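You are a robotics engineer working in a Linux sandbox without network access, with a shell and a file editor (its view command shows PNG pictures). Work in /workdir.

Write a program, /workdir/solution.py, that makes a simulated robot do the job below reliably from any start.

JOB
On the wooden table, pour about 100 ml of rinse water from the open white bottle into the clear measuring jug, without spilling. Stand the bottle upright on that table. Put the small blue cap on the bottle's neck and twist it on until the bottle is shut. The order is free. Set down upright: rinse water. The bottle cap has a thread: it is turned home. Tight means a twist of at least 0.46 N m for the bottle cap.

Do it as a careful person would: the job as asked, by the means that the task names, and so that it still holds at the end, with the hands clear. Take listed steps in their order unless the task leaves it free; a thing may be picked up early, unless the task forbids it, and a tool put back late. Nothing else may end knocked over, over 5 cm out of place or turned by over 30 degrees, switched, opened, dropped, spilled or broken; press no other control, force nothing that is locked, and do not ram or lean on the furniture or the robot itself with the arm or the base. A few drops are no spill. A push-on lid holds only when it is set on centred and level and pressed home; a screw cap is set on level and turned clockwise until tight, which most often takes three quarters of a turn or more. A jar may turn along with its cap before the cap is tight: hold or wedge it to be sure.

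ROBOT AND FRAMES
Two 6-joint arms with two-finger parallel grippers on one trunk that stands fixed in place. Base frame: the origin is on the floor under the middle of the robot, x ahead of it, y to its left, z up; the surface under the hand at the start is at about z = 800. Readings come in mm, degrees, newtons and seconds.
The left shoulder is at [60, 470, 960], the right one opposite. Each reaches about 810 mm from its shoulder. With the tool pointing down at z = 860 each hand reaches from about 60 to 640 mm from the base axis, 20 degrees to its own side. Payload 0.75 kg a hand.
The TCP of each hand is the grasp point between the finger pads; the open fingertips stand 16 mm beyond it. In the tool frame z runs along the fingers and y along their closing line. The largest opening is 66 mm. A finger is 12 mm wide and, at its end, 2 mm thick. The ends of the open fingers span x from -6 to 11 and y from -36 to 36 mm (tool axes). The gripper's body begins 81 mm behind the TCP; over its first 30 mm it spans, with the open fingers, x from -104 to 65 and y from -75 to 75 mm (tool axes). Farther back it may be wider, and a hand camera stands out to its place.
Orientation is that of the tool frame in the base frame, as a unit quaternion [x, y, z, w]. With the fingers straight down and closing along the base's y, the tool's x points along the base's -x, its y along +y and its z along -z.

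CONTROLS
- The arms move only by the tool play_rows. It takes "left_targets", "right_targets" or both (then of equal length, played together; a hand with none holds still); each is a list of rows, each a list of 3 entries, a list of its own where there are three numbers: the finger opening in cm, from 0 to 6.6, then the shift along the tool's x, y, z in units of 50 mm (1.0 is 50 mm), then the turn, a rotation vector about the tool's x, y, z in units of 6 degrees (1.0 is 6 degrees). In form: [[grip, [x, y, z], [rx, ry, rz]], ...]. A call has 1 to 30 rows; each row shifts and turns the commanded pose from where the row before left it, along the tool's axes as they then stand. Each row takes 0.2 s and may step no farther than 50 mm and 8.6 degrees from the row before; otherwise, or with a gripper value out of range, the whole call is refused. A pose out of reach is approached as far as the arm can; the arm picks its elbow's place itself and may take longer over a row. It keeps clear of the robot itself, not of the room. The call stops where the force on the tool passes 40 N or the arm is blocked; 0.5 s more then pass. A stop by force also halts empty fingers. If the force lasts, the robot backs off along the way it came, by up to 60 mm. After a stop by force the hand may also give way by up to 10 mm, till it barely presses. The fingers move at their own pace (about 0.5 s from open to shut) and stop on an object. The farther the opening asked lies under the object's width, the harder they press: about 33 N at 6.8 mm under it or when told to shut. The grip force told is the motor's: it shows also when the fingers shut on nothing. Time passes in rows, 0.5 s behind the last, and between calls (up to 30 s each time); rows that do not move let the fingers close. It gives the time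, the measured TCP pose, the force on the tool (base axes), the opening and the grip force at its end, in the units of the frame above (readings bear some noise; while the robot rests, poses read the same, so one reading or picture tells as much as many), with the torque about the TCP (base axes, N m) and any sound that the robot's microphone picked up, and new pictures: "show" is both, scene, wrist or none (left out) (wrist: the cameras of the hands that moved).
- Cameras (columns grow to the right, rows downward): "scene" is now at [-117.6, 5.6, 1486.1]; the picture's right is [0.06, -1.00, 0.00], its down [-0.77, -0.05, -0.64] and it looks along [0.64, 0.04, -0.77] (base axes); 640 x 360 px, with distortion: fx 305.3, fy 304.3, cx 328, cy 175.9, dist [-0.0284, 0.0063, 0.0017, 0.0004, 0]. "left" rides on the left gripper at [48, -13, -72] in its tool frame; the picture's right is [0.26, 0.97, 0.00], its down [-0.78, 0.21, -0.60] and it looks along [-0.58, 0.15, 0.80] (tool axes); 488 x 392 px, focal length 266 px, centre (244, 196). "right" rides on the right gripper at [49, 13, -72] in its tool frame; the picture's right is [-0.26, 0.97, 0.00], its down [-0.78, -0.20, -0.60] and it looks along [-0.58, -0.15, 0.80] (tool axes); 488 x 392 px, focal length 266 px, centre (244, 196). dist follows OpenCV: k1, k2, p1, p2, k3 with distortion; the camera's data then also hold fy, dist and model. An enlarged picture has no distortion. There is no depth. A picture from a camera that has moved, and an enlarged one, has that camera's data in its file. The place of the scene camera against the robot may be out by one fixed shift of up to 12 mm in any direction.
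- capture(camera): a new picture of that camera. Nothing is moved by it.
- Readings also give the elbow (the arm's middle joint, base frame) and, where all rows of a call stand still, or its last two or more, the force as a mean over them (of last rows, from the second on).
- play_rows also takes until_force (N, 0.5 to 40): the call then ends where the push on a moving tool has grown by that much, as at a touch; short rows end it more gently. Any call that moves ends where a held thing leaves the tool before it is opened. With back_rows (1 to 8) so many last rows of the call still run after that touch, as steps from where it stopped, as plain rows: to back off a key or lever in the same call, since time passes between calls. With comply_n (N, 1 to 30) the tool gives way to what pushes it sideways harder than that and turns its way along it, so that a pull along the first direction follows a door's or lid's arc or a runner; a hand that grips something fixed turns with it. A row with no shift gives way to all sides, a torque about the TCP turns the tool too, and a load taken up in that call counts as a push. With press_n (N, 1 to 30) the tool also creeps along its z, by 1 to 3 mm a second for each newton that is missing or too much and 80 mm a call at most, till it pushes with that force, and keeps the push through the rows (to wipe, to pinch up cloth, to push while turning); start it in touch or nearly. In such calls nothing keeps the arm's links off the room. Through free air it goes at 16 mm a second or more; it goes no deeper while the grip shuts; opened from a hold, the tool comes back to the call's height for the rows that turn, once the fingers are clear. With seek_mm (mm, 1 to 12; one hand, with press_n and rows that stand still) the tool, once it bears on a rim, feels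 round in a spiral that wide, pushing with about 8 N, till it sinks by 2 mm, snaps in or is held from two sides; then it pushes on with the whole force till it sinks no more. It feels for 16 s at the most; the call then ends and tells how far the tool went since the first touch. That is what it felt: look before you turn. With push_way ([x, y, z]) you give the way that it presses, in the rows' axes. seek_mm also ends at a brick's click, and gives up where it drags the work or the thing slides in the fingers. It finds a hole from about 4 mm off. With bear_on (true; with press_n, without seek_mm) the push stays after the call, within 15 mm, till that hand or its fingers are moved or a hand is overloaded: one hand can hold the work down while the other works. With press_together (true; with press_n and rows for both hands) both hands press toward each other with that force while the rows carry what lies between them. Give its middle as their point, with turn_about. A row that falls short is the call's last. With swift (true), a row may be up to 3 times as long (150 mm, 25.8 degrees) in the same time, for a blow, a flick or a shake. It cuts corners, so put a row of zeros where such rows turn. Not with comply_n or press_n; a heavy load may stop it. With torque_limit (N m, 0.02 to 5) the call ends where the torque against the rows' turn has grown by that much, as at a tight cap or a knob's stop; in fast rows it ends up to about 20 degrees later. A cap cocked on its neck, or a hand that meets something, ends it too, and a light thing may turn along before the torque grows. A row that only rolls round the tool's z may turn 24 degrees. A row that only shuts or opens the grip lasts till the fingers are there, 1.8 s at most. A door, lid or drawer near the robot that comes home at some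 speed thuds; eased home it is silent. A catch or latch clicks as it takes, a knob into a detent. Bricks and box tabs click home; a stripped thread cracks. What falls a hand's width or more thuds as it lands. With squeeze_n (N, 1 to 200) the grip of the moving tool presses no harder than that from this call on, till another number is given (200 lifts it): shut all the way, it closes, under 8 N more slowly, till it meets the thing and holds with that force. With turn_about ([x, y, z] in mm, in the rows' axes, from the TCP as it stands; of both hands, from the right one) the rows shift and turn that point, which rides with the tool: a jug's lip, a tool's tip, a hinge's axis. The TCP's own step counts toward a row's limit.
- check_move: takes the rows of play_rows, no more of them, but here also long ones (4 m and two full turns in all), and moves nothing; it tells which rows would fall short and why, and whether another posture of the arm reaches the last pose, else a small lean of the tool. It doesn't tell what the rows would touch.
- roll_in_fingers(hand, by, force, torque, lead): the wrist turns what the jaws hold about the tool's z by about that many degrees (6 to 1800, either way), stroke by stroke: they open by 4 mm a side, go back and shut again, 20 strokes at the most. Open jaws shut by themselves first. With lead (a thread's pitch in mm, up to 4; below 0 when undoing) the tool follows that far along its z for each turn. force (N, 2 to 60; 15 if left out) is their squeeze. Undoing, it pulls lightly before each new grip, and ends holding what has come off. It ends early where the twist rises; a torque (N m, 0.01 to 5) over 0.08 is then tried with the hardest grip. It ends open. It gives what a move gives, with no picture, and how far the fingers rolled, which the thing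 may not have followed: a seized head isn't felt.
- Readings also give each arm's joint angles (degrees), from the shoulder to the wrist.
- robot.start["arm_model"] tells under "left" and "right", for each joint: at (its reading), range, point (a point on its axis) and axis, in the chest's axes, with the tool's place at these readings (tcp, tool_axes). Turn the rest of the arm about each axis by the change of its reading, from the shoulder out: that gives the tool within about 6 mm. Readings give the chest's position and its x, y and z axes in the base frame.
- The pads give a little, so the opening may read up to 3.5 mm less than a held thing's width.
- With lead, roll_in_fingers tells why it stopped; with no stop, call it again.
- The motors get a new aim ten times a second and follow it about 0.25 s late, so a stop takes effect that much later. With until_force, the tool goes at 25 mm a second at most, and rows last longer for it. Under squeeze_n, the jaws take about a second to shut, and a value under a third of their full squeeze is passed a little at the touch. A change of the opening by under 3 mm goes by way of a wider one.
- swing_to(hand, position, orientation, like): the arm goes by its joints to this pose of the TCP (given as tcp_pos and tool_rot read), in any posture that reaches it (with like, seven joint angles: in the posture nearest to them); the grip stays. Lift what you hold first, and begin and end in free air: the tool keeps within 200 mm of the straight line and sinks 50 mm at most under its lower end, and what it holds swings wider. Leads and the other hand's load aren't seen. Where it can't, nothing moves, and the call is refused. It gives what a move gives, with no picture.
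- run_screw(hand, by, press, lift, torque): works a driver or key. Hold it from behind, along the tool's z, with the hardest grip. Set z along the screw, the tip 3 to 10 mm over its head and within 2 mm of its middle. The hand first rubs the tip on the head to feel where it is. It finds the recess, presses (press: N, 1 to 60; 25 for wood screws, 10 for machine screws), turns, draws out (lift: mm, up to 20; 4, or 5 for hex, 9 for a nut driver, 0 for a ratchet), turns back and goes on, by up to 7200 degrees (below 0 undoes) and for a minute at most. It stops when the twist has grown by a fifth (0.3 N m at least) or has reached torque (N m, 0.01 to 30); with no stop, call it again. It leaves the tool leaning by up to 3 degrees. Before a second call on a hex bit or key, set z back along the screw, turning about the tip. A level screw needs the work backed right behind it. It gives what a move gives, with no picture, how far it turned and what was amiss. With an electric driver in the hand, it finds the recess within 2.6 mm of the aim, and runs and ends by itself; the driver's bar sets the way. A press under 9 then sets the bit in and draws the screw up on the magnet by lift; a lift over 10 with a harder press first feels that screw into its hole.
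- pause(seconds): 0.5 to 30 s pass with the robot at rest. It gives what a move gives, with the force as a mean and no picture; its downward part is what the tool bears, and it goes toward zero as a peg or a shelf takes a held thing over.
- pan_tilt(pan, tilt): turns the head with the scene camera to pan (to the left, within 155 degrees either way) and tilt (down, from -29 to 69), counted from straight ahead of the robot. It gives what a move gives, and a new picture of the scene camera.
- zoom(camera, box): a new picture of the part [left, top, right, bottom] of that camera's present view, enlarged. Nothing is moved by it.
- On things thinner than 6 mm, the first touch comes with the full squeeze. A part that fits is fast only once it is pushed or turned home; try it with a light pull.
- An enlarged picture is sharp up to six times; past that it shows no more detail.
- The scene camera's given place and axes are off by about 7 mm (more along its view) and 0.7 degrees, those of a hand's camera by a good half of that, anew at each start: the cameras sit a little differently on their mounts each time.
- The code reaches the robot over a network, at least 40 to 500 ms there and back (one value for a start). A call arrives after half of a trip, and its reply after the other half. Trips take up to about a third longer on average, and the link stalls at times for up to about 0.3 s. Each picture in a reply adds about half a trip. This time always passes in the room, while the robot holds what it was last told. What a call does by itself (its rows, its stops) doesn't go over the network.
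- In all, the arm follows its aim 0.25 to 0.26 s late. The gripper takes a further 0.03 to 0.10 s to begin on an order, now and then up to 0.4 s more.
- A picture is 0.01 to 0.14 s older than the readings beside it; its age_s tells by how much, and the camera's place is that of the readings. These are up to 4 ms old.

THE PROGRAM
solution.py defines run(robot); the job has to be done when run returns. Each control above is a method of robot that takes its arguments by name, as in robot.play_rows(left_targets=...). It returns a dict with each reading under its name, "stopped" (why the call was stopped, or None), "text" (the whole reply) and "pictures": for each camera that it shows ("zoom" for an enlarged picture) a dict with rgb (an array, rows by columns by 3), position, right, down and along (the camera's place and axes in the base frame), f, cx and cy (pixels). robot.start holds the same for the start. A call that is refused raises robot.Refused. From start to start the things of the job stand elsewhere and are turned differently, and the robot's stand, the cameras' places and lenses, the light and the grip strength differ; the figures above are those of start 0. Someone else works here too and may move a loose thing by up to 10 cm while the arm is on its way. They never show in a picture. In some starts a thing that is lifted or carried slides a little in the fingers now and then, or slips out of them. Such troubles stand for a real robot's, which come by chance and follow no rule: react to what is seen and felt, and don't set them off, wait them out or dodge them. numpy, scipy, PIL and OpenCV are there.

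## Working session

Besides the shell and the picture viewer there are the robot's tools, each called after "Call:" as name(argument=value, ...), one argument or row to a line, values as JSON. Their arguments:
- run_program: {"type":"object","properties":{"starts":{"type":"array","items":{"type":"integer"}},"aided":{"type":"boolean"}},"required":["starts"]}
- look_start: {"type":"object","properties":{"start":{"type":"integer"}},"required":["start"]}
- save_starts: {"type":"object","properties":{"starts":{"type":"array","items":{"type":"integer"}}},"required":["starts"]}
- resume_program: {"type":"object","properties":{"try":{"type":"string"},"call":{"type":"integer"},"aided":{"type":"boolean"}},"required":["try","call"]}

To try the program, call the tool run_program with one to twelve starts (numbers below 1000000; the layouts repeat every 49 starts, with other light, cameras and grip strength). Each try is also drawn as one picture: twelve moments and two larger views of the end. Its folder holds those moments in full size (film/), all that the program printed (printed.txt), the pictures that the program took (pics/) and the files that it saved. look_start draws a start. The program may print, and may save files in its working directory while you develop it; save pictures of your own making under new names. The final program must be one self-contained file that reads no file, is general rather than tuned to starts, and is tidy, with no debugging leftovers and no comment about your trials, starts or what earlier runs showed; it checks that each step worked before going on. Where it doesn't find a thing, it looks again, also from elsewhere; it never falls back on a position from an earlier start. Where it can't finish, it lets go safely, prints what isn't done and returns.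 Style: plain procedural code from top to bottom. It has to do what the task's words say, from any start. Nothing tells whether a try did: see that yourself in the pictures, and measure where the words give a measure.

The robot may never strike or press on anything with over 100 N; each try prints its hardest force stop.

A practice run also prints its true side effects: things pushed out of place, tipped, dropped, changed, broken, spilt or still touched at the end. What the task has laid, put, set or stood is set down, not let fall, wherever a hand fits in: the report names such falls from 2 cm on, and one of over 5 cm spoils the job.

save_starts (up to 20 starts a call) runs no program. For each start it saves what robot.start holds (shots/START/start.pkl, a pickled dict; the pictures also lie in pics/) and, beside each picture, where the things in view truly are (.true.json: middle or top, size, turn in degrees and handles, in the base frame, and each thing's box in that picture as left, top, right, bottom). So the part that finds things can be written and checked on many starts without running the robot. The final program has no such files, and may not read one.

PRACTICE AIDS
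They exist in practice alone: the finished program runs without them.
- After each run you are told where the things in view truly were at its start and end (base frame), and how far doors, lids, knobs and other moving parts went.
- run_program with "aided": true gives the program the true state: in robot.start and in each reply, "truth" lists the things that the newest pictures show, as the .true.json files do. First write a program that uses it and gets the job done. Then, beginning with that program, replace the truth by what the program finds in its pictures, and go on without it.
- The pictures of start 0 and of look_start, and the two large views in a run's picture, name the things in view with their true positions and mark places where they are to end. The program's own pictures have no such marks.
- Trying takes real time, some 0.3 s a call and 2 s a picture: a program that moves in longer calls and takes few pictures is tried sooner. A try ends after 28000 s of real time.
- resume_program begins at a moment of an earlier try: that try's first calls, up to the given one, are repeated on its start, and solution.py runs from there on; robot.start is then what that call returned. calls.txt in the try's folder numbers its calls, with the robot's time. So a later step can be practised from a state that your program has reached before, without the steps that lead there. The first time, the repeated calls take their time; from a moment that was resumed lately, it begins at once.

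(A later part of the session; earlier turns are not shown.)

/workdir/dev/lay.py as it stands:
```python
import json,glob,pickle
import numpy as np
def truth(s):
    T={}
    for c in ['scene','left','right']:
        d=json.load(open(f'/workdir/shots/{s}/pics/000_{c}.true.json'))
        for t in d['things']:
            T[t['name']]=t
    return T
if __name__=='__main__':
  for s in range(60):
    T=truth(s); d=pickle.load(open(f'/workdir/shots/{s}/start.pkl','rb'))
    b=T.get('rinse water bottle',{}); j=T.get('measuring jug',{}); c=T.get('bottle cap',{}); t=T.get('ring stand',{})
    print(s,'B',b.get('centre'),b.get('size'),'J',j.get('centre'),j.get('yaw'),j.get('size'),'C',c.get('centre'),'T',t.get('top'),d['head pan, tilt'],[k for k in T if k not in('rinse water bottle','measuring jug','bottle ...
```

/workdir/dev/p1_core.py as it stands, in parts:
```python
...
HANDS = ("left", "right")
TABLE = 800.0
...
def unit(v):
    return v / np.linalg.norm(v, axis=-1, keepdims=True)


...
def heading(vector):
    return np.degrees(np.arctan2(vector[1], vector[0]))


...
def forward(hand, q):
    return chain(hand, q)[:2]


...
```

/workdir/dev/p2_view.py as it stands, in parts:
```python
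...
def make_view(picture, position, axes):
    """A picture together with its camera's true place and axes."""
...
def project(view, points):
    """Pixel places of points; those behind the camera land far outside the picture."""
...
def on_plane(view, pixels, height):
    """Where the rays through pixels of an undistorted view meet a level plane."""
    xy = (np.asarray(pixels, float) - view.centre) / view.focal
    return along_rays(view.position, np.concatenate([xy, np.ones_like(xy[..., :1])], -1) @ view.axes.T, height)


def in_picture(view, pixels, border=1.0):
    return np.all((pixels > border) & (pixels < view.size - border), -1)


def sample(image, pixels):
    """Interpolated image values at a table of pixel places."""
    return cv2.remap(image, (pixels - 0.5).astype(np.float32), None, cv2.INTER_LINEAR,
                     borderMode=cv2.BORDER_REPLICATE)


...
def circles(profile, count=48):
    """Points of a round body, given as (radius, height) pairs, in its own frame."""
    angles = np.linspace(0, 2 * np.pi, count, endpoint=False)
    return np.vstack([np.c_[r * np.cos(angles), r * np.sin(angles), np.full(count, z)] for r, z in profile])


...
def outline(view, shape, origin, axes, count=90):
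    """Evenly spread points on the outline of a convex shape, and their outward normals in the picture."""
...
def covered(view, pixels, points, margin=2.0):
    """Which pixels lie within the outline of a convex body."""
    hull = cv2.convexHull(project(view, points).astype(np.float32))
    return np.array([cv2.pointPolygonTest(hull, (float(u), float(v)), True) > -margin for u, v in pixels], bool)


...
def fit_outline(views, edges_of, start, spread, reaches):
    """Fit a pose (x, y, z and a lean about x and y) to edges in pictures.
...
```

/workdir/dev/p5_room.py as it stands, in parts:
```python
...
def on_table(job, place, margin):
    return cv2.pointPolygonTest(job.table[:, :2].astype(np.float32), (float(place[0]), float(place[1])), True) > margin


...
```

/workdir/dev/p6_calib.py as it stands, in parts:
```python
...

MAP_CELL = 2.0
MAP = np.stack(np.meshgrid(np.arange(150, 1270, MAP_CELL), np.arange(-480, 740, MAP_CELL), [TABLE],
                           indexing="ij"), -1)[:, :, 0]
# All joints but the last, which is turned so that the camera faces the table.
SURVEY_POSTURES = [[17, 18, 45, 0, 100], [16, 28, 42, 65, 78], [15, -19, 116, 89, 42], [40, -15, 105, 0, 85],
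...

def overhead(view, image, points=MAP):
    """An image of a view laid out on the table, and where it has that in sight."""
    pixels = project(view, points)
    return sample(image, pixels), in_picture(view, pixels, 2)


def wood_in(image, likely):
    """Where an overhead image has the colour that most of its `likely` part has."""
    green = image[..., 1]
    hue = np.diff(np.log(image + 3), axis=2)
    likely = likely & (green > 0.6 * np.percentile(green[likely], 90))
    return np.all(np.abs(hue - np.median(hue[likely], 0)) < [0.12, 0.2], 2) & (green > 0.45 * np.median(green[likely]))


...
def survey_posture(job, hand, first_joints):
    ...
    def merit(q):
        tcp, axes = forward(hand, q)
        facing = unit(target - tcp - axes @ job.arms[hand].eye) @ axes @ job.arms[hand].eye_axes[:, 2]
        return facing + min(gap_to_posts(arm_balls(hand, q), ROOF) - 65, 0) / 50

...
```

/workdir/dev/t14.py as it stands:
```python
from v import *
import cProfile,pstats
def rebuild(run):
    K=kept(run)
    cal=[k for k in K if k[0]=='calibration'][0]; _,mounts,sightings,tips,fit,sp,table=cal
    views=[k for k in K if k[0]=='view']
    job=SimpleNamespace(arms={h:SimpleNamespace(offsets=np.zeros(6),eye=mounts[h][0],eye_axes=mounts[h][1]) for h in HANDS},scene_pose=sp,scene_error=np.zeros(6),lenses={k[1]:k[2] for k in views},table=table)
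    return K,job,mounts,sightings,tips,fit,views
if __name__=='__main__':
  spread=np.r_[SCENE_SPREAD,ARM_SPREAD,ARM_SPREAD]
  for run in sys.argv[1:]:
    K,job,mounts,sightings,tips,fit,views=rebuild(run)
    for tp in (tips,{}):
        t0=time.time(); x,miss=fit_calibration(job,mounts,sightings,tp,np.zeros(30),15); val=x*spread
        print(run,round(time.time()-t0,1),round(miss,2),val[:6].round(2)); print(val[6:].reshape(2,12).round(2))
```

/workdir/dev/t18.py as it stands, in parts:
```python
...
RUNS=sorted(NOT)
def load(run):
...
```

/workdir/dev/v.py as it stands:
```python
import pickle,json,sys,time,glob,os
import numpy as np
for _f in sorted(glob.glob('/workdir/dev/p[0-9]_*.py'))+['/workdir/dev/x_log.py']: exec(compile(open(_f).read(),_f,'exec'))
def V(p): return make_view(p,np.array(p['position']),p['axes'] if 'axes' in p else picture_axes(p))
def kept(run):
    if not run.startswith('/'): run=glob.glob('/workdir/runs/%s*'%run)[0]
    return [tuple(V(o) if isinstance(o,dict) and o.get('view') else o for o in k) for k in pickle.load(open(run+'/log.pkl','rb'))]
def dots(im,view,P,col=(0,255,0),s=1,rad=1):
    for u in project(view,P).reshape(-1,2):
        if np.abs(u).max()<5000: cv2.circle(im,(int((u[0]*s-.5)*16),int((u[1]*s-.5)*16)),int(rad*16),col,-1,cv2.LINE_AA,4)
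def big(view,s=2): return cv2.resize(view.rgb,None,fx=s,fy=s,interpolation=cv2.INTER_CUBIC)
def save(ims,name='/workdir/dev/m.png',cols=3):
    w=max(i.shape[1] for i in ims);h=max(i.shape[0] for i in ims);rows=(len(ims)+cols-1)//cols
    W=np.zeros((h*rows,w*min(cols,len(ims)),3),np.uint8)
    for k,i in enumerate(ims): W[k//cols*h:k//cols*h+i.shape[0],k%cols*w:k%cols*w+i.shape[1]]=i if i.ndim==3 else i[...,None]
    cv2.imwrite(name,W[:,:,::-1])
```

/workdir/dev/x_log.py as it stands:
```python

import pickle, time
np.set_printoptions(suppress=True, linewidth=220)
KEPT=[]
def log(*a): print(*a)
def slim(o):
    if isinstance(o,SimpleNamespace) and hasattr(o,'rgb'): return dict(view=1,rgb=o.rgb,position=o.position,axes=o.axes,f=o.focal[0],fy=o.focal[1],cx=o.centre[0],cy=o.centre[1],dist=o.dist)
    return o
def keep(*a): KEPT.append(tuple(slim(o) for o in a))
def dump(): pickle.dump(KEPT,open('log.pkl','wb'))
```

View /workdir/dev/m.png

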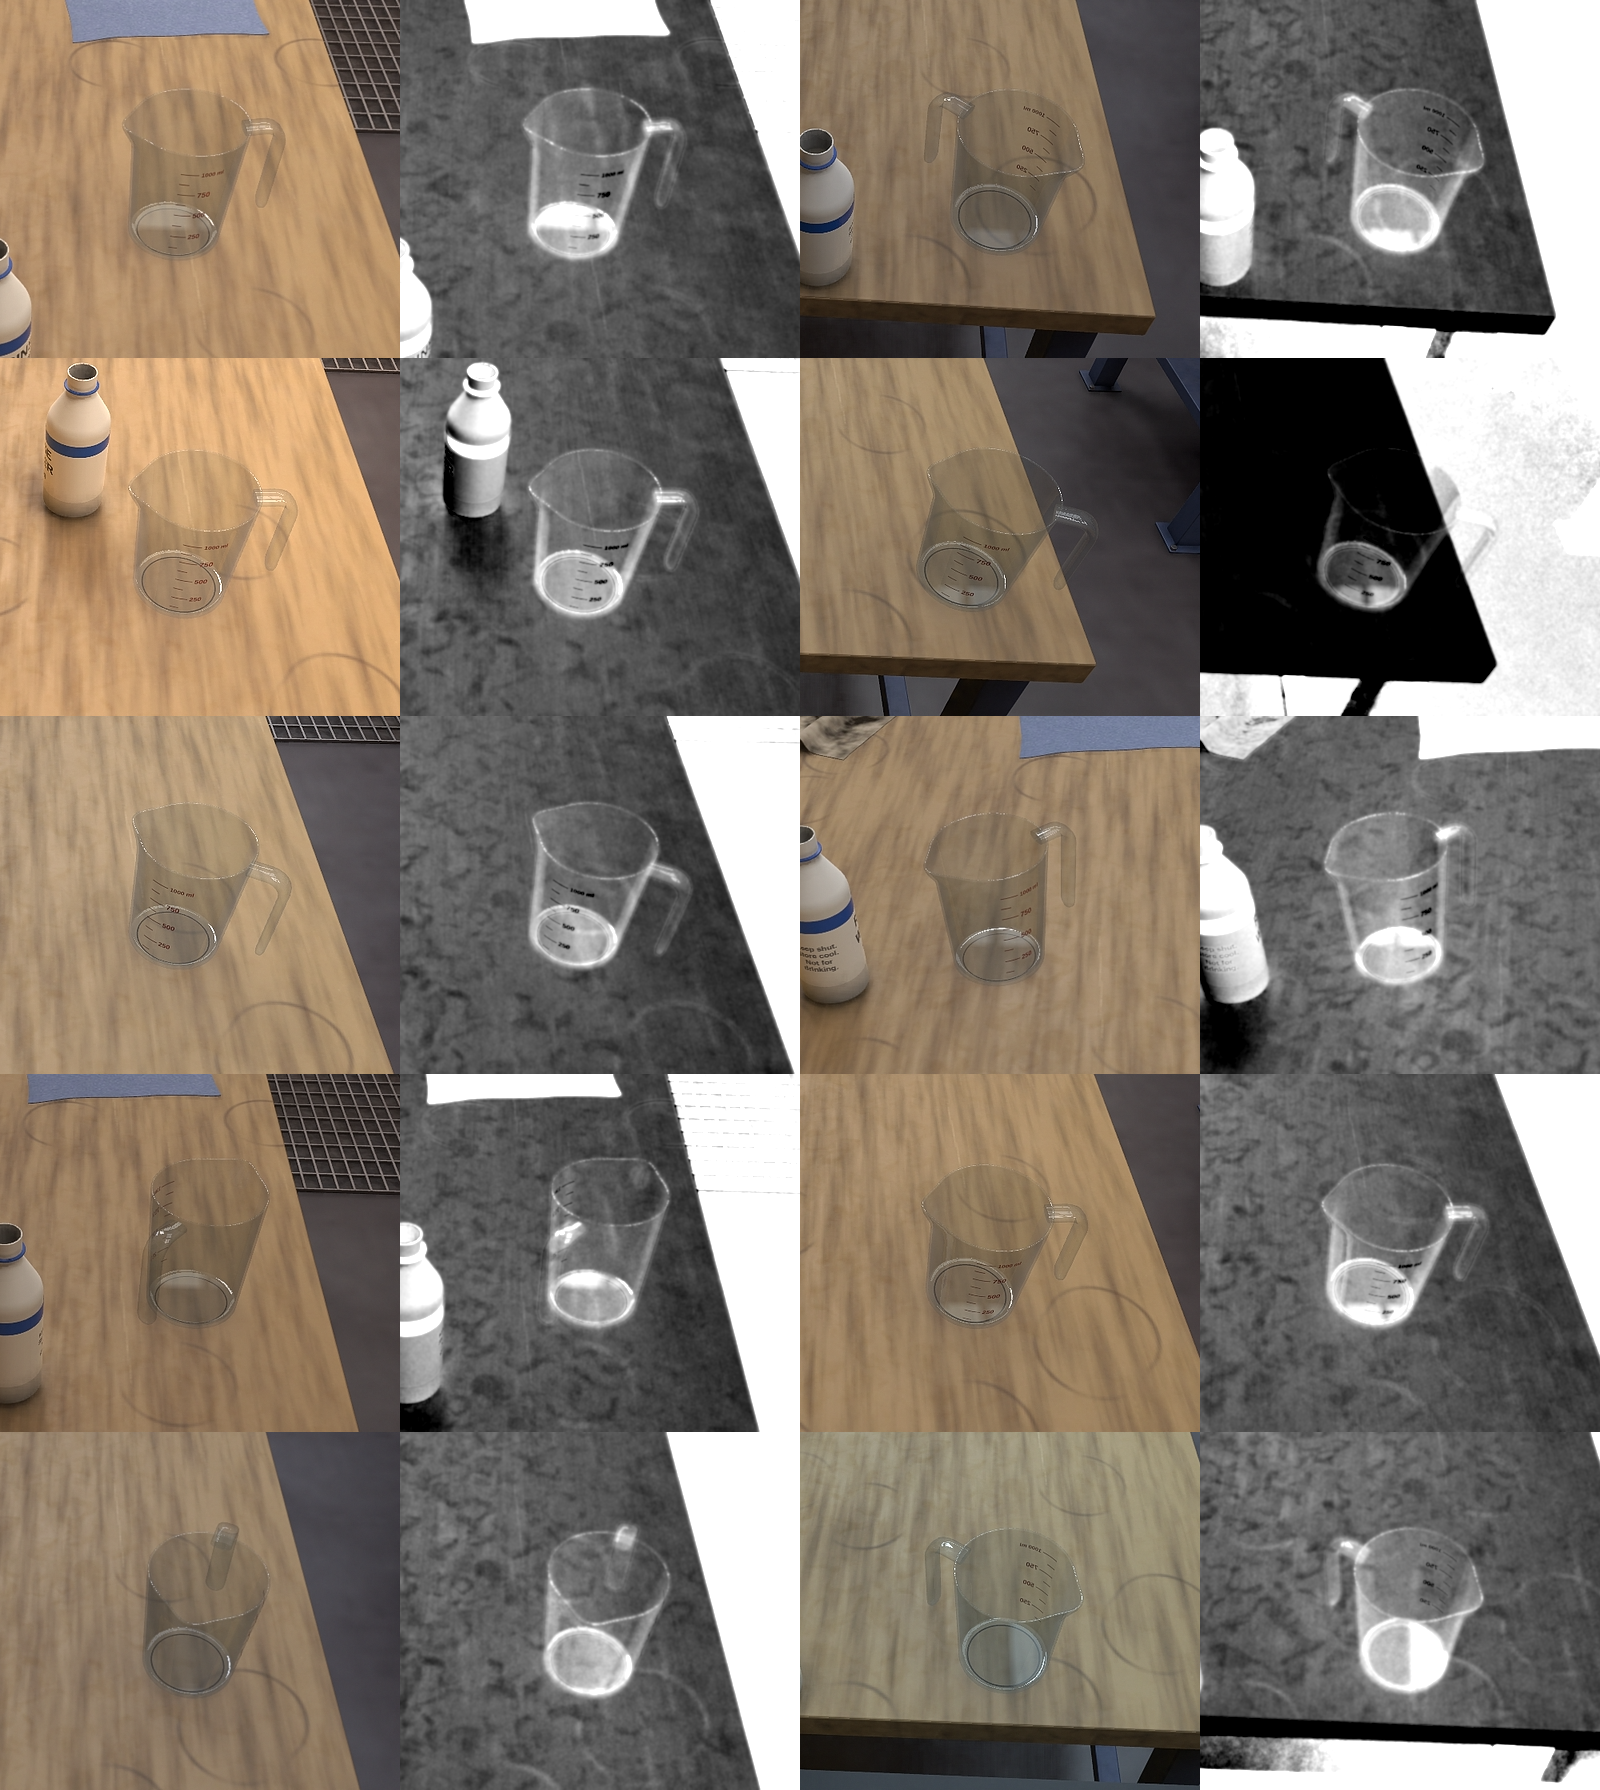

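```bash
cd /workdir/dev && cat > t19.py <<'E'
from v import *
L=pickle.load(open('../runs/027_start0/log.pkl','rb'))
def VV(l): return make_view(dict(rgb=l[2],f=l[5][0],fy=l[5][1],cx=l[6][0],cy=l[6][1]),l[3],l[4])
ims=[]
for i,l in enumerate(L):
    if l[1]=='right' and len(ims)<12:
        v=VV(l); print(i,l[0]); ims+=[v.rgb,np.clip((v.blue+.4)*400,0,255).astype(np.uint8)]
save(ims,cols=4)
E
python t19.py
```

```text
0 open
1 grip
2 lift
3 ready
6 68
9 76
```

View /workdir/dev/m.png

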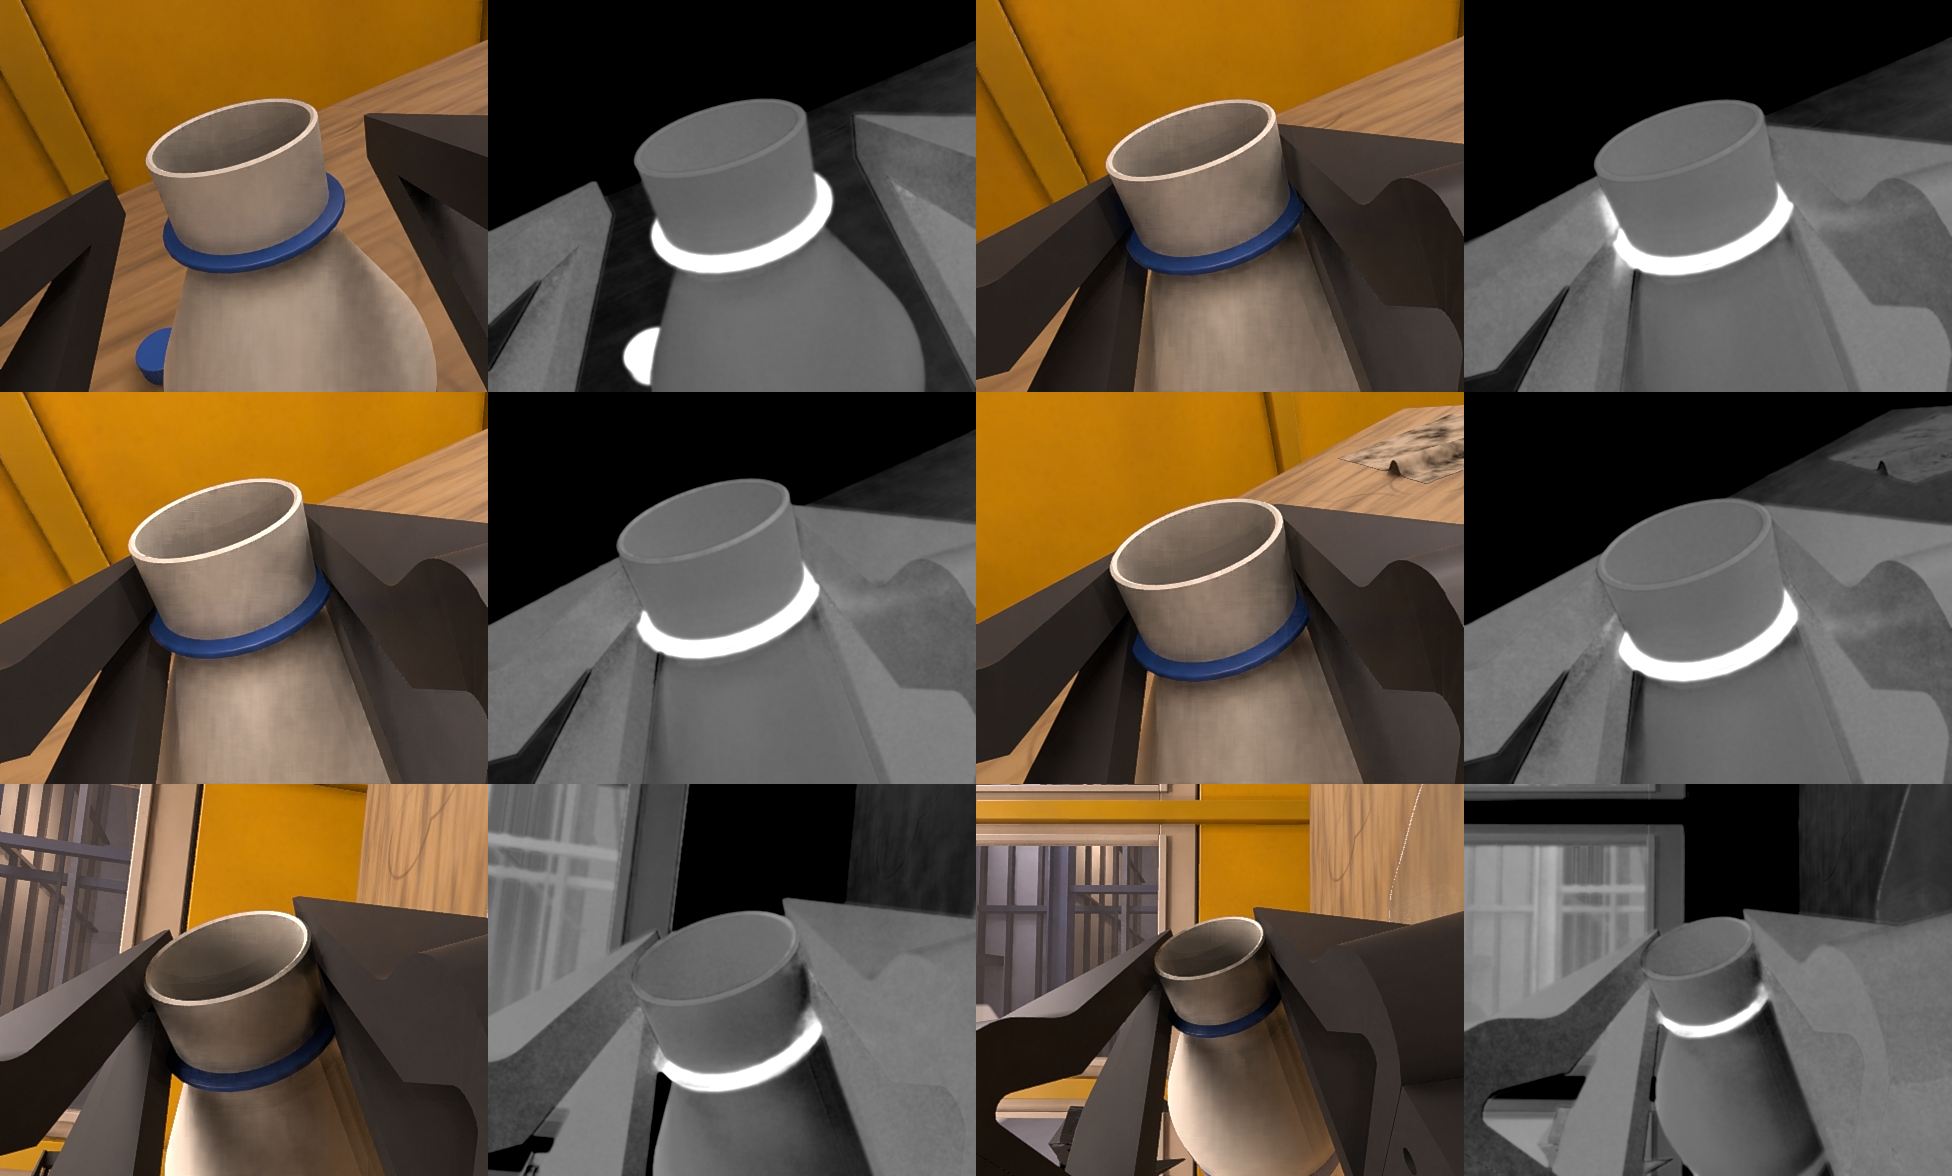

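```bash
cd /workdir/dev && cat > t19.py <<'E'
from v import *
L=pickle.load(open('../runs/027_start0/log.pkl','rb'))
def VV(l): return make_view(dict(rgb=l[2],f=l[5][0],fy=l[5][1],cx=l[6][0],cy=l[6][1]),l[3],l[4])
ims=[]
print([(i,l[0],l[1]) for i,l in enumerate(L)])
for i in (4,31,5,32):
    v=VV(L[i]); c=v.size//2; cr=lambda a:cv2.resize(a[c[1]-150:c[1]+150,c[0]-160:c[0]+160],None,fx=2,fy=2)
    ims+=[cr(v.rgb),cr(np.clip((v.blue-np.percentile(v.blue,20))*900+30,0,255).astype(np.uint8))]
save(ims,cols=2)
E
python t19.py
```

```text
[(0, 'open', 'right'), (1, 'grip', 'right'), (2, 'lift', 'right'), (3, 'ready', 'right'), (4, 'empty', 'scene'), (5, 'empty', 'left'), (6, '68', 'right'), (7, '76', 'left'), (8, '76', 'left'), (9, '76', 'right'), (10, '76', 'left'), (11, '76', 'left'), (12, '76', 'left'), (13, '76', 'left'), (14, '76', 'scene'), (15, '79', 'left'), (16, '79', 'left'), (17, '79', 'right'), (18, '79', 'left'), (19, '79', 'left'), (20, '79', 'left'), (21, '79', 'left'), (22, '79', 'scene'), (23, '81', 'left'), (24, '81', 'left'), (25, '81', 'right'), (26, '81', 'left'), (27, '81', 'left'), (28, '81', 'left'), (29, '81', 'left'), (30, '81', 'scene'), (31, 'end', 'scene'), (32, 'end', 'left'), (33, 'end', 'left')]
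```

View /workdir/dev/m.png

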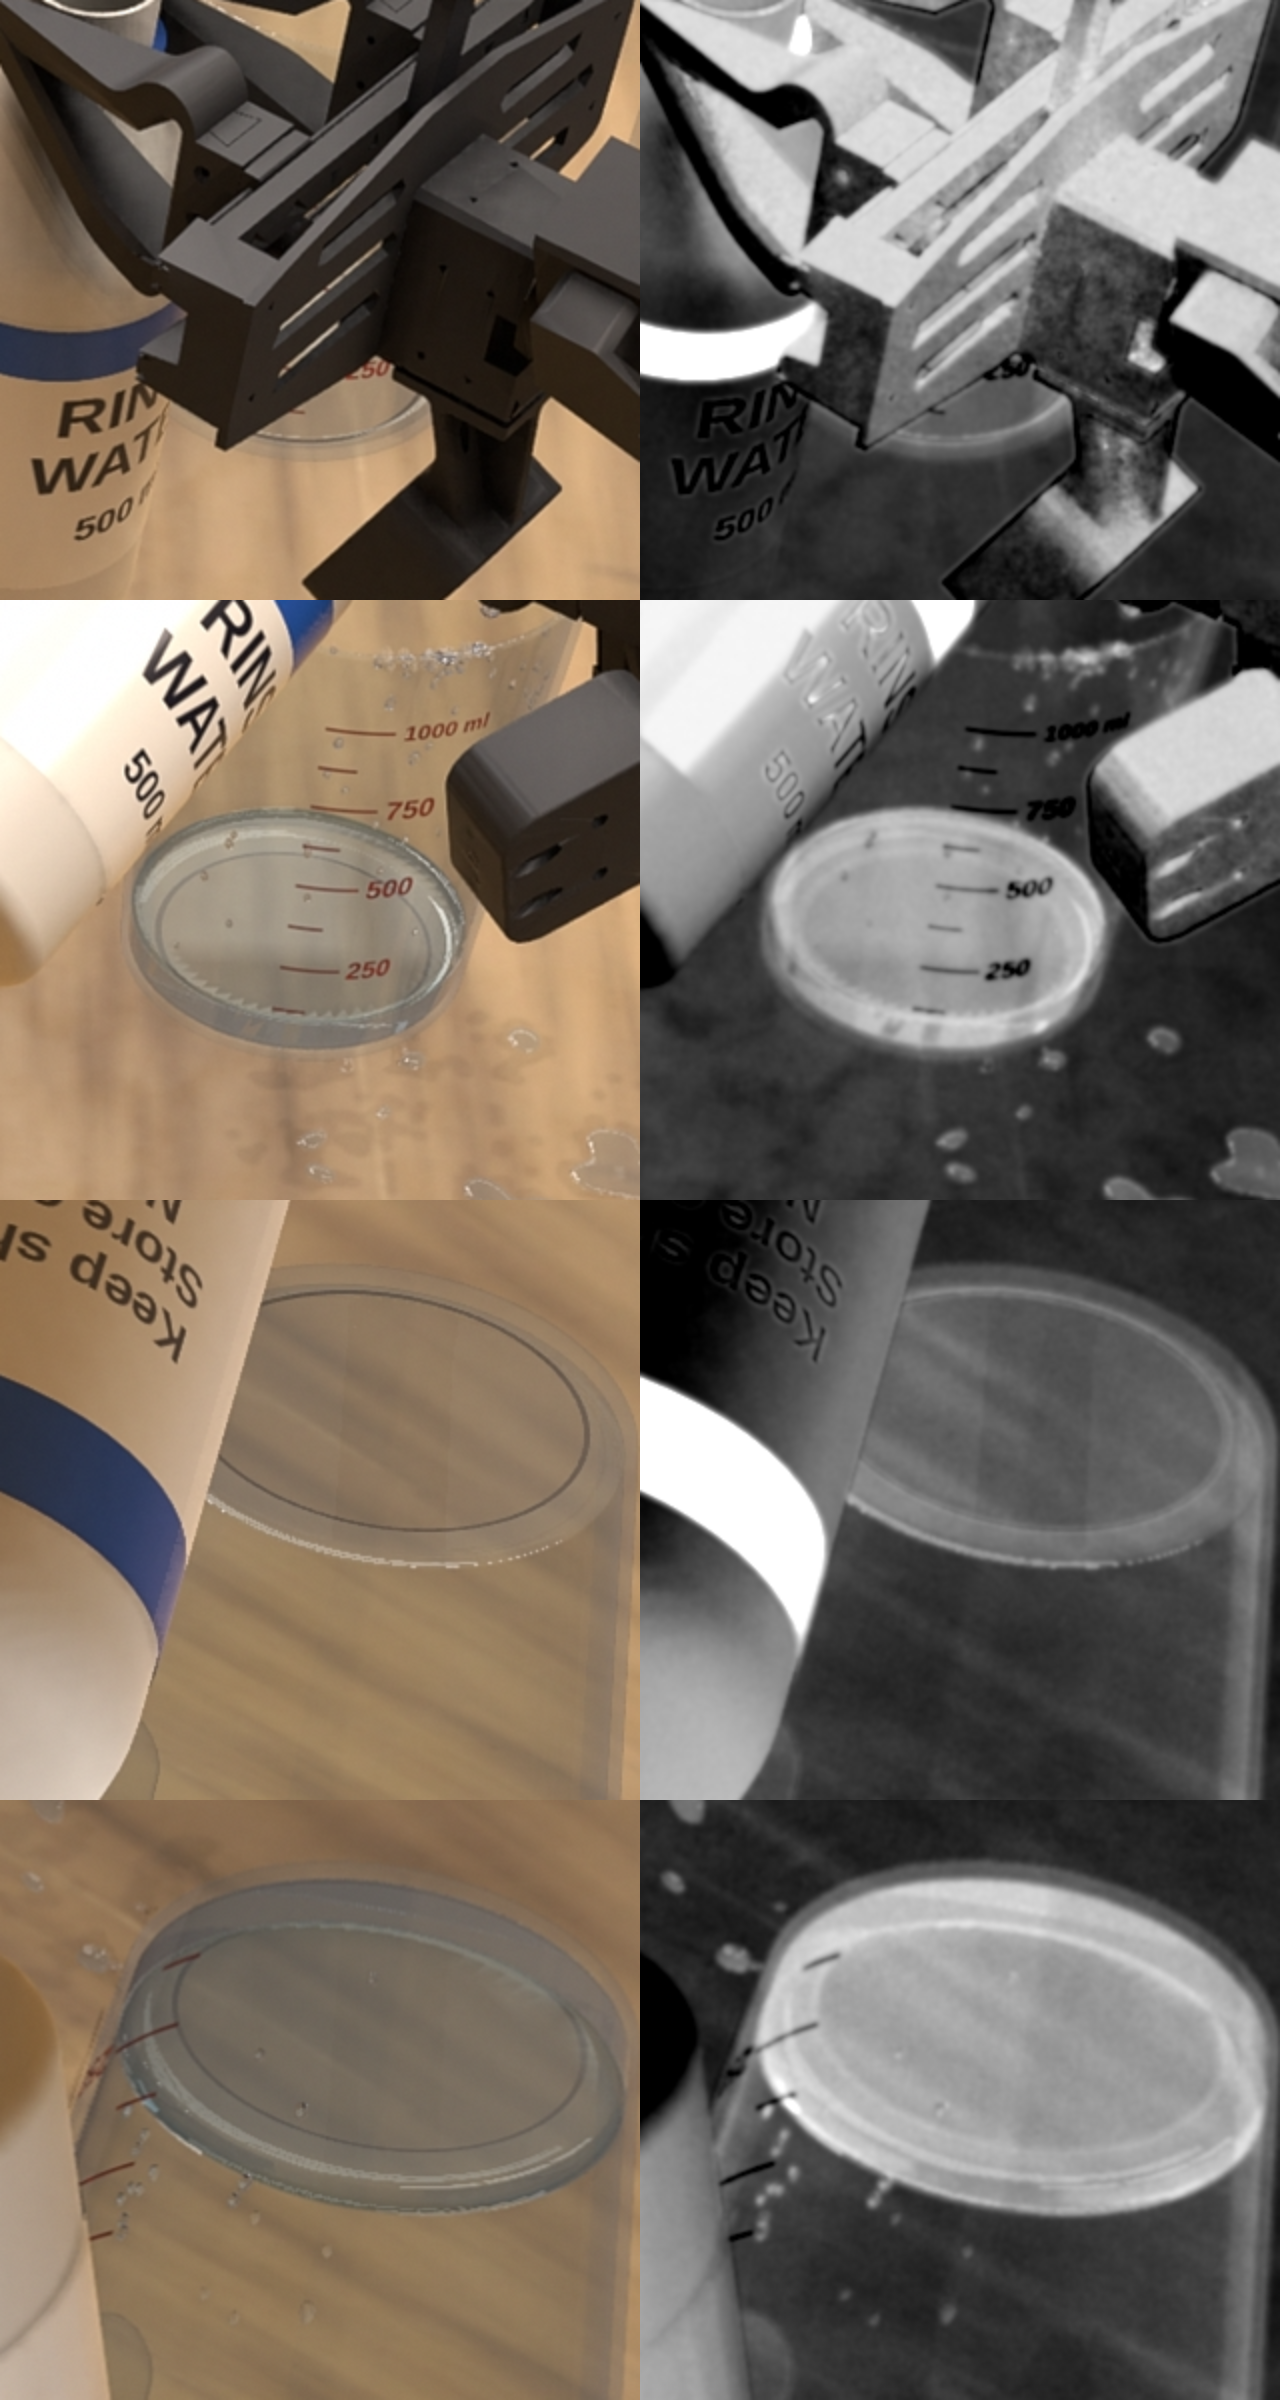

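```bash
cd /workdir/dev && cat > p3_shapes.py <<'E'


# ---------------------------------------------------------------- the things in pictures

BOTTLE_HEIGHT, CAP_HEIGHT = 188.0, 16.0
# Shapes of the bottle have their origin in the middle of its mouth, that of the cap in its open side.
NECK = circles([(16, 0), (16, -14.4)])
RING = circles([(17.87 + np.cos(a), -16.7 + np.sin(a)) for a in np.radians([-90, -45, 0, 45, 90])], 72)
BAND = circles([(36, -76), (36, -91)], 72)
CAP = circles([(18.6, 0), (19, 0.4), (19, 14.5), (18.8, 15.25), (18.25, 15.8), (17.5, 16)], 72)
CAP_TOP = circles([(18.8, 15.1)], 72)
JUG_FOOT = circles([(40, 1)], 72)
JUG_FLOOR, ML_PER_MM = 3.6, 7.35
MAP_CELL = 2.0
MAP = np.stack(np.meshgrid(np.arange(150, 1270, MAP_CELL), np.arange(-480, 740, MAP_CELL), [TABLE],
                           indexing="ij"), -1)[:, :, 0]


def facing(view, points, origin, axes):
    """How squarely the wall of a round body faces the camera at points of it, from -1 to 1."""
    return np.sum(unit(points * [1, 1, 0]) * unit((view.position - origin) @ axes - points), 1)


def cap_edges(view, origin, axes):
    return [(*outline(view, CAP, origin, axes), view.blue, 0.12)]


def held_cap_edges(view, origin, axes):
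    """The outline, and the near edge of the top, which tells how the cap leans."""
    points, normals = outline(view, CAP_TOP, origin, axes, 60)
    near = points[:, :2] @ unit(((view.position - origin) @ axes)[:2]) > 10
    return cap_edges(view, origin, axes) + [(points[near], normals[near], view.blue, 0.03)]


def ring_edges(view, origin, axes, hidden_by=()):
    """Edges of the blue ring on the neck, without those behind the neck or behind other convex bodies."""
    points, normals = outline(view, RING, origin, axes)
    pixels = project(view, origin + points @ axes.T)
    seen = ~np.any([covered(view, pixels, body) for body in (origin + NECK @ axes.T, *hidden_by)], 0)
    return [(points[seen], normals[seen], view.blue, 0.12)]


def held_ring_edges(view, origin, axes):
    """The arc of the ring that shows between the fingers."""
    points, normals = outline(view, RING, origin, axes)
    near = facing(view, points, origin, axes) > 0.4
    return [(points[near], normals[near], view.blue, 0.08)]


def bottle_edges(view, origin, axes):
    """The ring, and the upper and lower edges of the label's blue band."""
    edges = ring_edges(view, origin, axes)
    for circle, outward in ((BAND[:72], -1), (BAND[72:], 1)):
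        points, normals = outline(view, circle, origin, axes)
        near = facing(view, points, origin, axes) > 0.15
        edges.append((points[near], normals[near] * outward, view.blue, 0.12))
    return edges


def fit_standing(view, edges_of, place, height):
    pose, share = fit_outline([view], edges_of, [*place[:2], TABLE + height, 0, 0], [30, 30, 0.05, 0.05, 0.05],
                              (10, 5, 2, 1))
    return share, np.r_[pose[:2], TABLE]


def fit_jug(view, place):
    """Match the thin dark ring in the jug's foot. Returns the share of it that shows, and the jug's place."""
    shade = np.log(view.soft[..., 1] + 5)
    dark = np.clip(cv2.GaussianBlur(shade, (0, 0), 2) - shade, 0, 0.03)
    for steps in (np.arange(-14, 14.1, 0.5), np.arange(-0.5, 0.51, 0.1)):
        places = place + np.stack(np.meshgrid(steps, steps, [0]), -1).reshape(-1, 3)
        pixels = project(view, places[:, None] + JUG_FOOT)
        values = sample(dark, pixels) * in_picture(view, pixels)
        place, share = places[values.sum(1).argmax()], np.mean(values[values.sum(1).argmax()] > 0.012)
    return share, place


def fit_thing(view, thing, place):
    """How well a thing that stands near a place agrees with a view, from 0 to 1, and where it stands."""
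    if thing == "jug":
        return fit_jug(view, place)
    return fit_standing(view, *{"cap": (cap_edges, place, 0), "bottle": (bottle_edges, place, BOTTLE_HEIGHT)}[thing])


def overhead(view, image):
    """An image of a view laid out on the table, and where it has that in sight."""
    pixels = project(view, MAP)
    return sample(image, pixels), in_picture(view, pixels, 2)


def jug_guesses(view):
    """Middles of the discs on the table that are a little bluer than the wood round them."""
    blue, seen = overhead(view, view.blue)
    score = np.zeros(blue.shape)
    for way in circles([(1 / MAP_CELL, 0)], 24)[:, :2]:
        (inner, _), (outer, in_sight) = ([np.roll(layer, -np.round(way * radius).astype(int), (0, 1))
                                          for layer in (blue, seen)] for radius in (43, 55))
        score += np.clip(inner - outer, -0.03, 0.03) * in_sight * seen / 24
    peaks = (score > 0.012) & (score == cv2.dilate(score, np.ones((25, 25))))
    return MAP[peaks][np.argsort(-score[peaks])]


def blue_guesses(view, thing):
    """Places at which the strongly blue blobs of a view would put the cap or the bottle."""
    _, _, stats, middles = cv2.connectedComponentsWithStats((view.blue > 0.2).astype(np.uint8))
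    height, back, size = {"cap": (10, 0, 34), "bottle": (104, 26, 27)}[thing]
    places = on_plane(view, middles[1:] + 0.5, TABLE + height)
    away = places - view.position
    sizes = np.sqrt(stats[1:, cv2.CC_STAT_AREA]) * (away @ view.axes[:, 2]) / view.focal[0]
    places = places + unit(away * [1, 1, 0]) * back - Z * height
    return [places[k] for k in np.argsort(np.abs(sizes - size)) if 0.4 < sizes[k] / size < 1.7]


def water_in(view, jug):
    """Millilitres in the jug, from where the bluish water ends at the far wall, and the contrast of that edge."""
    levels = np.arange(0, 45, 0.1)[:, None]
    far = np.radians(heading(jug - view.position) + np.linspace(-55, 55, 45))
    radii = 47.7 + 0.077 * levels
    points = jug + np.stack([radii * np.cos(far), radii * np.sin(far), levels + 0 * far], -1)
    blue = sample(view.blue, project(view, points))
    fall = np.percentile(blue[:-16] - blue[16:], [30, 40, 50, 60, 70], 0 + 1).mean(0)
    return (levels[8 + fall.argmax(), 0] - JUG_FLOOR) * ML_PER_MM, fall.max()
E
python - <<'E'
s=open('p6_calib.py').read()
a=s.index('MAP_CELL = 2.0'); b=s.index('# All joints but')
s=s[:a]+s[b:]
a=s.index('def overhead'); b=s.index('def wood_in')
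s=s[:a]+s[b:]
s=s.replace('''        facing = unit(''','''        aimed = unit(''').replace('return facing + min','return aimed + min')
open('p6_calib.py','w').write(s)
E
cat > t20.py <<'E'
from t18 import *
for run in RUNS:
    D=load(run); job=D.job
    for thing,name in (('bottle','rinse water bottle'),('cap','bottle cap'),('jug','measuring jug')):
        T=getattr(D,thing); t0=time.time(); res=[]
        for v in D.tiles:
            G=[g for g in (jug_guesses(v) if thing=='jug' else blue_guesses(v,thing)) if on_table(job,g,5)][:4]
            for g in G:
                sh,p=fit_thing(v,thing,g); res.append((round(sh,2),int(np.linalg.norm(g-T)),round(np.linalg.norm(p-T),1)))
        s='' 
        if name in D.close:
            sh,p=fit_thing(D.close[name],thing,T+[5,-5,0]); s='%.2f %s'%(sh,(p-T)[:2].round(1))
        print(D.s,thing,s,' tiles',sorted([tuple(map(float,r)) for r in res],reverse=True)[:6],round(time.time()-t0,1))
E
python t20.py
```

```text
0 bottle 0.92 [3.  2.2]  tiles [(0.94, 6.0, 3.9), (0.94, 6.0, 3.9), (0.91, 6.0, 4.3), (0.86, 7.0, 4.4), (0.0, 158.0, 159.9)] 1.7
0 cap   tiles [(0.9, 2.0, 2.5), (0.18, 178.0, 187.8), (0.17, 177.0, 188.9), (0.16, 177.0, 187.4), (0.0, 178.0, 169.9)] 0.7
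0 jug 1.00 [3.4 7.3]  tiles [(0.99, 11.0, 7.9), (0.99, 10.0, 7.9), (0.99, 7.0, 7.9), (0.99, 3.0, 7.9), (0.6, 314.0, 315.2), (0.6, 314.0, 315.1)] 1.9
2 bottle 0.87 [11.5  1.2]  tiles [(0.88, 6.0, 11.5), (0.87, 6.0, 11.6), (0.12, 83.0, 89.0), (0.11, 83.0, 90.3), (0.1, 235.0, 228.0), (0.1, 82.0, 90.8)] 3.5
2 cap   tiles [(0.93, 9.0, 11.6), (0.92, 8.0, 11.6), (0.91, 8.0, 11.4), (0.91, 8.0, 11.3), (0.29, 223.0, 215.8), (0.0, 260.0, 244.3)] 0.7
2 jug 1.00 [9.5 1.1]  tiles [(1.0, 16.0, 9.7), (1.0, 16.0, 9.7), (1.0, 14.0, 9.7), (1.0, 14.0, 9.7), (0.62, 206.0, 201.8), (0.57, 208.0, 202.2)] 1.2
12 bottle 0.92 [ 1.2 -8.2]  tiles [(1.0, 18.0, 9.1), (1.0, 18.0, 9.0), (0.78, 18.0, 8.2), (0.78, 18.0, 8.1), (0.08, 317.0, 319.6), (0.0, 317.0, 317.9)] 1.7
12 cap   tiles [(1.0, 6.0, 6.1), (0.99, 5.0, 6.0), (0.88, 5.0, 6.2), (0.88, 5.0, 6.2), (0.58, 370.0, 384.4), (0.58, 370.0, 382.8)] 1.1
12 jug 1.00 [-2.9 -3.8]  tiles [(1.0, 7.0, 4.8), (1.0, 7.0, 4.7), (1.0, 6.0, 4.9), (1.0, 6.0, 4.8), (0.6, 287.0, 274.2), (0.58, 287.0, 273.4)] 1.3
19 bottle 0.94 [-0.3 -1.5]  tiles [(0.88, 7.0, 1.6), (0.88, 7.0, 1.5), (0.12, 71.0, 77.1), (0.1, 153.0, 147.7), (0.1, 71.0, 79.3), (0.1, 71.0, 78.8)] 2.3
19 cap   tiles [(0.93, 3.0, 2.2), (0.92, 3.0, 2.3), (0.92, 3.0, 2.3), (0.88, 3.0, 2.3), (0.3, 122.0, 115.2), (0.28, 123.0, 112.2)] 1.2
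19 jug 0.96 [-1.5  1. ]  tiles [(0.99, 5.0, 1.8), (0.99, 3.0, 1.8), (0.99, 2.0, 1.8), (0.99, 2.0, 1.8), (0.62, 355.0, 349.5), (0.56, 354.0, 350.0)] 1.1
24 bottle 0.75 [ 5.4 -3.3]  tiles [(0.9, 10.0, 5.9), (0.87, 11.0, 5.8), (0.8, 10.0, 7.0), (0.79, 10.0, 6.9), (0.11, 254.0, 257.7), (0.11, 254.0, 257.5)] 1.8
24 cap   tiles [(0.94, 5.0, 6.2), (0.94, 4.0, 6.1), (0.94, 4.0, 6.1), (0.94, 4.0, 6.0), (0.24, 299.0, 312.6), (0.23, 299.0, 313.4)] 0.7
24 jug 1.00 [ 3.8 -0.6]  tiles [(1.0, 10.0, 3.8), (1.0, 8.0, 3.9), (0.88, 9.0, 4.0), (0.86, 9.0, 3.8), (0.61, 451.0, 448.0), (0.61, 450.0, 449.2)] 1.2
34 bottle 0.70 [ 2.1 -4. ]  tiles [(0.73, 10.0, 4.5), (0.69, 10.0, 4.6), (0.08, 273.0, 273.4), (0.0, 273.0, 275.8), (0.0, 273.0, 264.9), (0.0, 272.0, 264.8)] 1.2
34 cap 0.88 [ 2.  -3.1]  tiles [(0.95, 4.0, 3.7), (0.94, 4.0, 3.7), (0.93, 4.0, 3.9), (0.73, 4.0, 4.0), (0.24, 314.0, 327.4), (0.23, 314.0, 328.8)] 0.7
34 jug 1.00 [-2.7 -2.3]  tiles [(0.94, 3.0, 3.6), (0.94, 3.0, 3.4), (0.94, 2.0, 3.6), (0.94, 2.0, 3.6), (0.94, 2.0, 3.4), (0.94, 1.0, 3.6)] 1.0
36 bottle 0.93 [1.7 4.7]  tiles [(0.84, 3.0, 4.9), (0.83, 3.0, 4.8), (0.82, 4.0, 5.1), (0.82, 3.0, 5.4), (0.07, 281.0, 283.1), (0.0, 281.0, 285.8)] 2.2
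36 cap 0.84 [-0.2  3.8]  tiles [(0.91, 3.0, 3.8), (0.84, 3.0, 3.8), (0.79, 3.0, 4.1), (0.78, 3.0, 3.8), (0.22, 310.0, 317.1), (0.22, 309.0, 317.2)] 1.2
36 jug 0.94 [2.4 4.2]  tiles [(0.9, 5.0, 4.7), (0.9, 4.0, 4.7), (0.86, 7.0, 4.8), (0.86, 7.0, 4.8), (0.86, 6.0, 4.8), (0.86, 5.0, 4.8)] 1.2
44 bottle 0.89 [3.2 1.8]  tiles [(0.88, 2.0, 3.7), (0.14, 102.0, 97.4), (0.11, 69.0, 78.8), (0.1, 102.0, 99.0)] 1.3
44 cap   tiles [(0.96, 2.0, 4.4), (0.95, 2.0, 4.4), (0.0, 118.0, 91.4)] 0.2
44 jug 1.00 [0.2 4.5]  tiles [(1.0, 6.0, 4.5), (0.67, 367.0, 365.2), (0.58, 877.0, 866.9), (0.56, 988.0, 987.8), (0.56, 877.0, 867.1), (0.53, 369.0, 376.6)] 1.1
46 bottle 0.93 [ 5.2 -5. ]  tiles [(0.89, 11.0, 7.5), (0.84, 11.0, 8.4), (0.63, 11.0, 6.6), (0.62, 11.0, 7.0), (0.0, 257.0, 262.2), (0.0, 257.0, 261.0)] 2.0
46 cap 0.81 [ 6.2 -3.3]  tiles [(0.92, 6.0, 7.5), (0.9, 6.0, 7.4), (0.89, 6.0, 7.4), (0.87, 6.0, 7.1), (0.34, 304.0, 317.2), (0.31, 304.0, 316.9)] 1.3
46 jug 1.00 [-1.2 -2.2]  tiles [(1.0, 4.0, 2.6), (1.0, 3.0, 2.6), (1.0, 2.0, 2.6), (1.0, 0.0, 2.6), (0.69, 7.0, 2.4), (0.61, 473.0, 460.6)] 1.4
5 bottle 0.94 [0.8 2.3]  tiles [(0.9, 3.0, 2.3), (0.89, 3.0, 2.3), (0.18, 70.0, 79.4), (0.11, 72.0, 79.4), (0.09, 128.0, 124.5), (0.08, 128.0, 124.6)] 2.0
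5 cap   tiles [(0.95, 2.0, 3.6), (0.95, 2.0, 3.4), (0.94, 2.0, 3.5), (0.92, 2.0, 3.5), (0.33, 74.0, 60.0), (0.32, 75.0, 59.5)] 0.7
5 jug 1.00 [-0.4  0.4]  tiles [(1.0, 5.0, 0.7), (1.0, 4.0, 0.7), (1.0, 3.0, 0.7), (1.0, 2.0, 0.7), (0.65, 267.0, 261.0), (0.58, 947.0, 942.3)] 1.1
```

```bash
cd /workdir/dev && cat > t21.py <<'E'
from t18 import *
for run in RUNS:
    K,job,mounts,sightings,tips,fit,views=rebuild(run); s=int(run.split('start')[1])
    d=pickle.load(open(f'/workdir/shots/{s}/start.pkl','rb'))
    print(s,d['chest position'],[d['arm_model'][h]['joints'][0]['point'] if 'joints' in d['arm_model'][h] else None for h in HANDS],np.array(d['pictures']['scene']['position']).round(1),job.scene_pose[0].round(1),
      [np.mean([k[4]-forward(h,k[3])[0] for k in views if k[1]==h],0).round(1) for h in HANDS])
print(d['arm_model']['left'])
E
python t21.py
```

```text
0 [-0.1, -0.0, 959.9] [None, None] [-117.6    5.6 1486.1] [-113.6    4.8 1491.6] [array([-0.3,  0.2, -0.2]), array([-0.5, -0.1,  0.1])]
2 [-0.1, -0.0, 960.3] [None, None] [-126.2   16.2 1477.7] [-113.6    5.  1491.6] [array([-0.1,  0.1, -0.1]), array([-0.2, -0.2, -0.1])]
12 [-0.0, -0.0, 960.0] [None, None] [-118.    15.8 1487.2] [-113.7    5.1 1491.5] [array([-0.1,  0.3,  0.1]), array([-0.1, -0.3, -0. ])]
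19 [0.2, -0.0, 960.0] [None, None] [-109.6    6.3 1498.2] [-113.6    4.9 1491.6] [array([-0.2,  0.2, -0.1]), array([-0.3, -0.2, -0.1])]
24 [0.1, -0.1, 960.0] [None, None] [-111.4   -1.2 1494.7] [-113.7    4.9 1491.5] [array([-0.3,  0.2,  0. ]), array([-0.1, -0.3, -0.2])]
34 [-0.0, -0.1, 960.1] [None, None] [-129.1   54.5 1493.9] [-113.8    4.9 1491.4] [array([-0.3,  0.1, -0.1]), array([-0.2, -0.2, -0.2])]
36 [-0.1, 0.1, 959.9] [None, None] [-124.3   33.2 1485.6] [-113.8    4.8 1491.4] [array([-0.1,  0.2,  0. ]), array([-0.2, -0.4,  0. ])]
44 [0.2, 0.2, 959.9] [None, None] [-119.1   -9.7 1484.7] [-113.7    4.9 1491.5] [array([-0.2,  0.3, -0. ]), array([-0.3, -0.2, -0. ])]
46 [-0.0, -0.1, 960.0] [None, None] [-111.5   18.2 1497.4] [-113.8    4.9 1491.4] [array([-0.3,  0.2, -0.2]), array([-0.4, -0. , -0.1])]
5 [-0.0, 0.0, 960.0] [None, None] [-126.8   15.7 1477. ] [-113.7    4.8 1491.4] [array([-0.2,  0.3, -0. ]), array([-0.3, -0.1,  0.1])]
{'at': [48.86, -4.05, 0.0, 76.8, 0.11, 107.76, 48.75], 'range': [[-175.0, 175.0], [-104.0, 70.0], [0.0, 0.0], [2.0, 178.0], [-175.0, 175.0], [-105.0, 126.0], [-175.0, 175.0]], 'point': [[60.0, 470.0, -48.0], [60.0, 470.0, 0.0], [60.0, 470.0, 0.0], [85.2, 441.2, 303.5], [210.8, 297.4, 362.7], [273.7, 225.4, 392.4], [272.9, 226.0, 287.7]], 'axis': [[0.0, 0.0, -1.0], [0.7531, 0.6579, 0.0], [0.0, 0.0, 0.0], [0.7531, 0.6579, 0.0], [-0.6284, 0.7192, -0.2965], [0.7534, 0.6575, -0.0018], [0.0073, -0.0056, 1.0]], 'slides': [False, False, False, False, False, False, False], 'tcp': [272.3, 226.6, 192.7], 'tool_axes': [[-1.0, 0.0016, 0.0065], [0.0016, 1.0, 0.0056], [-0.0065, 0.0056, -1.0]]}
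```

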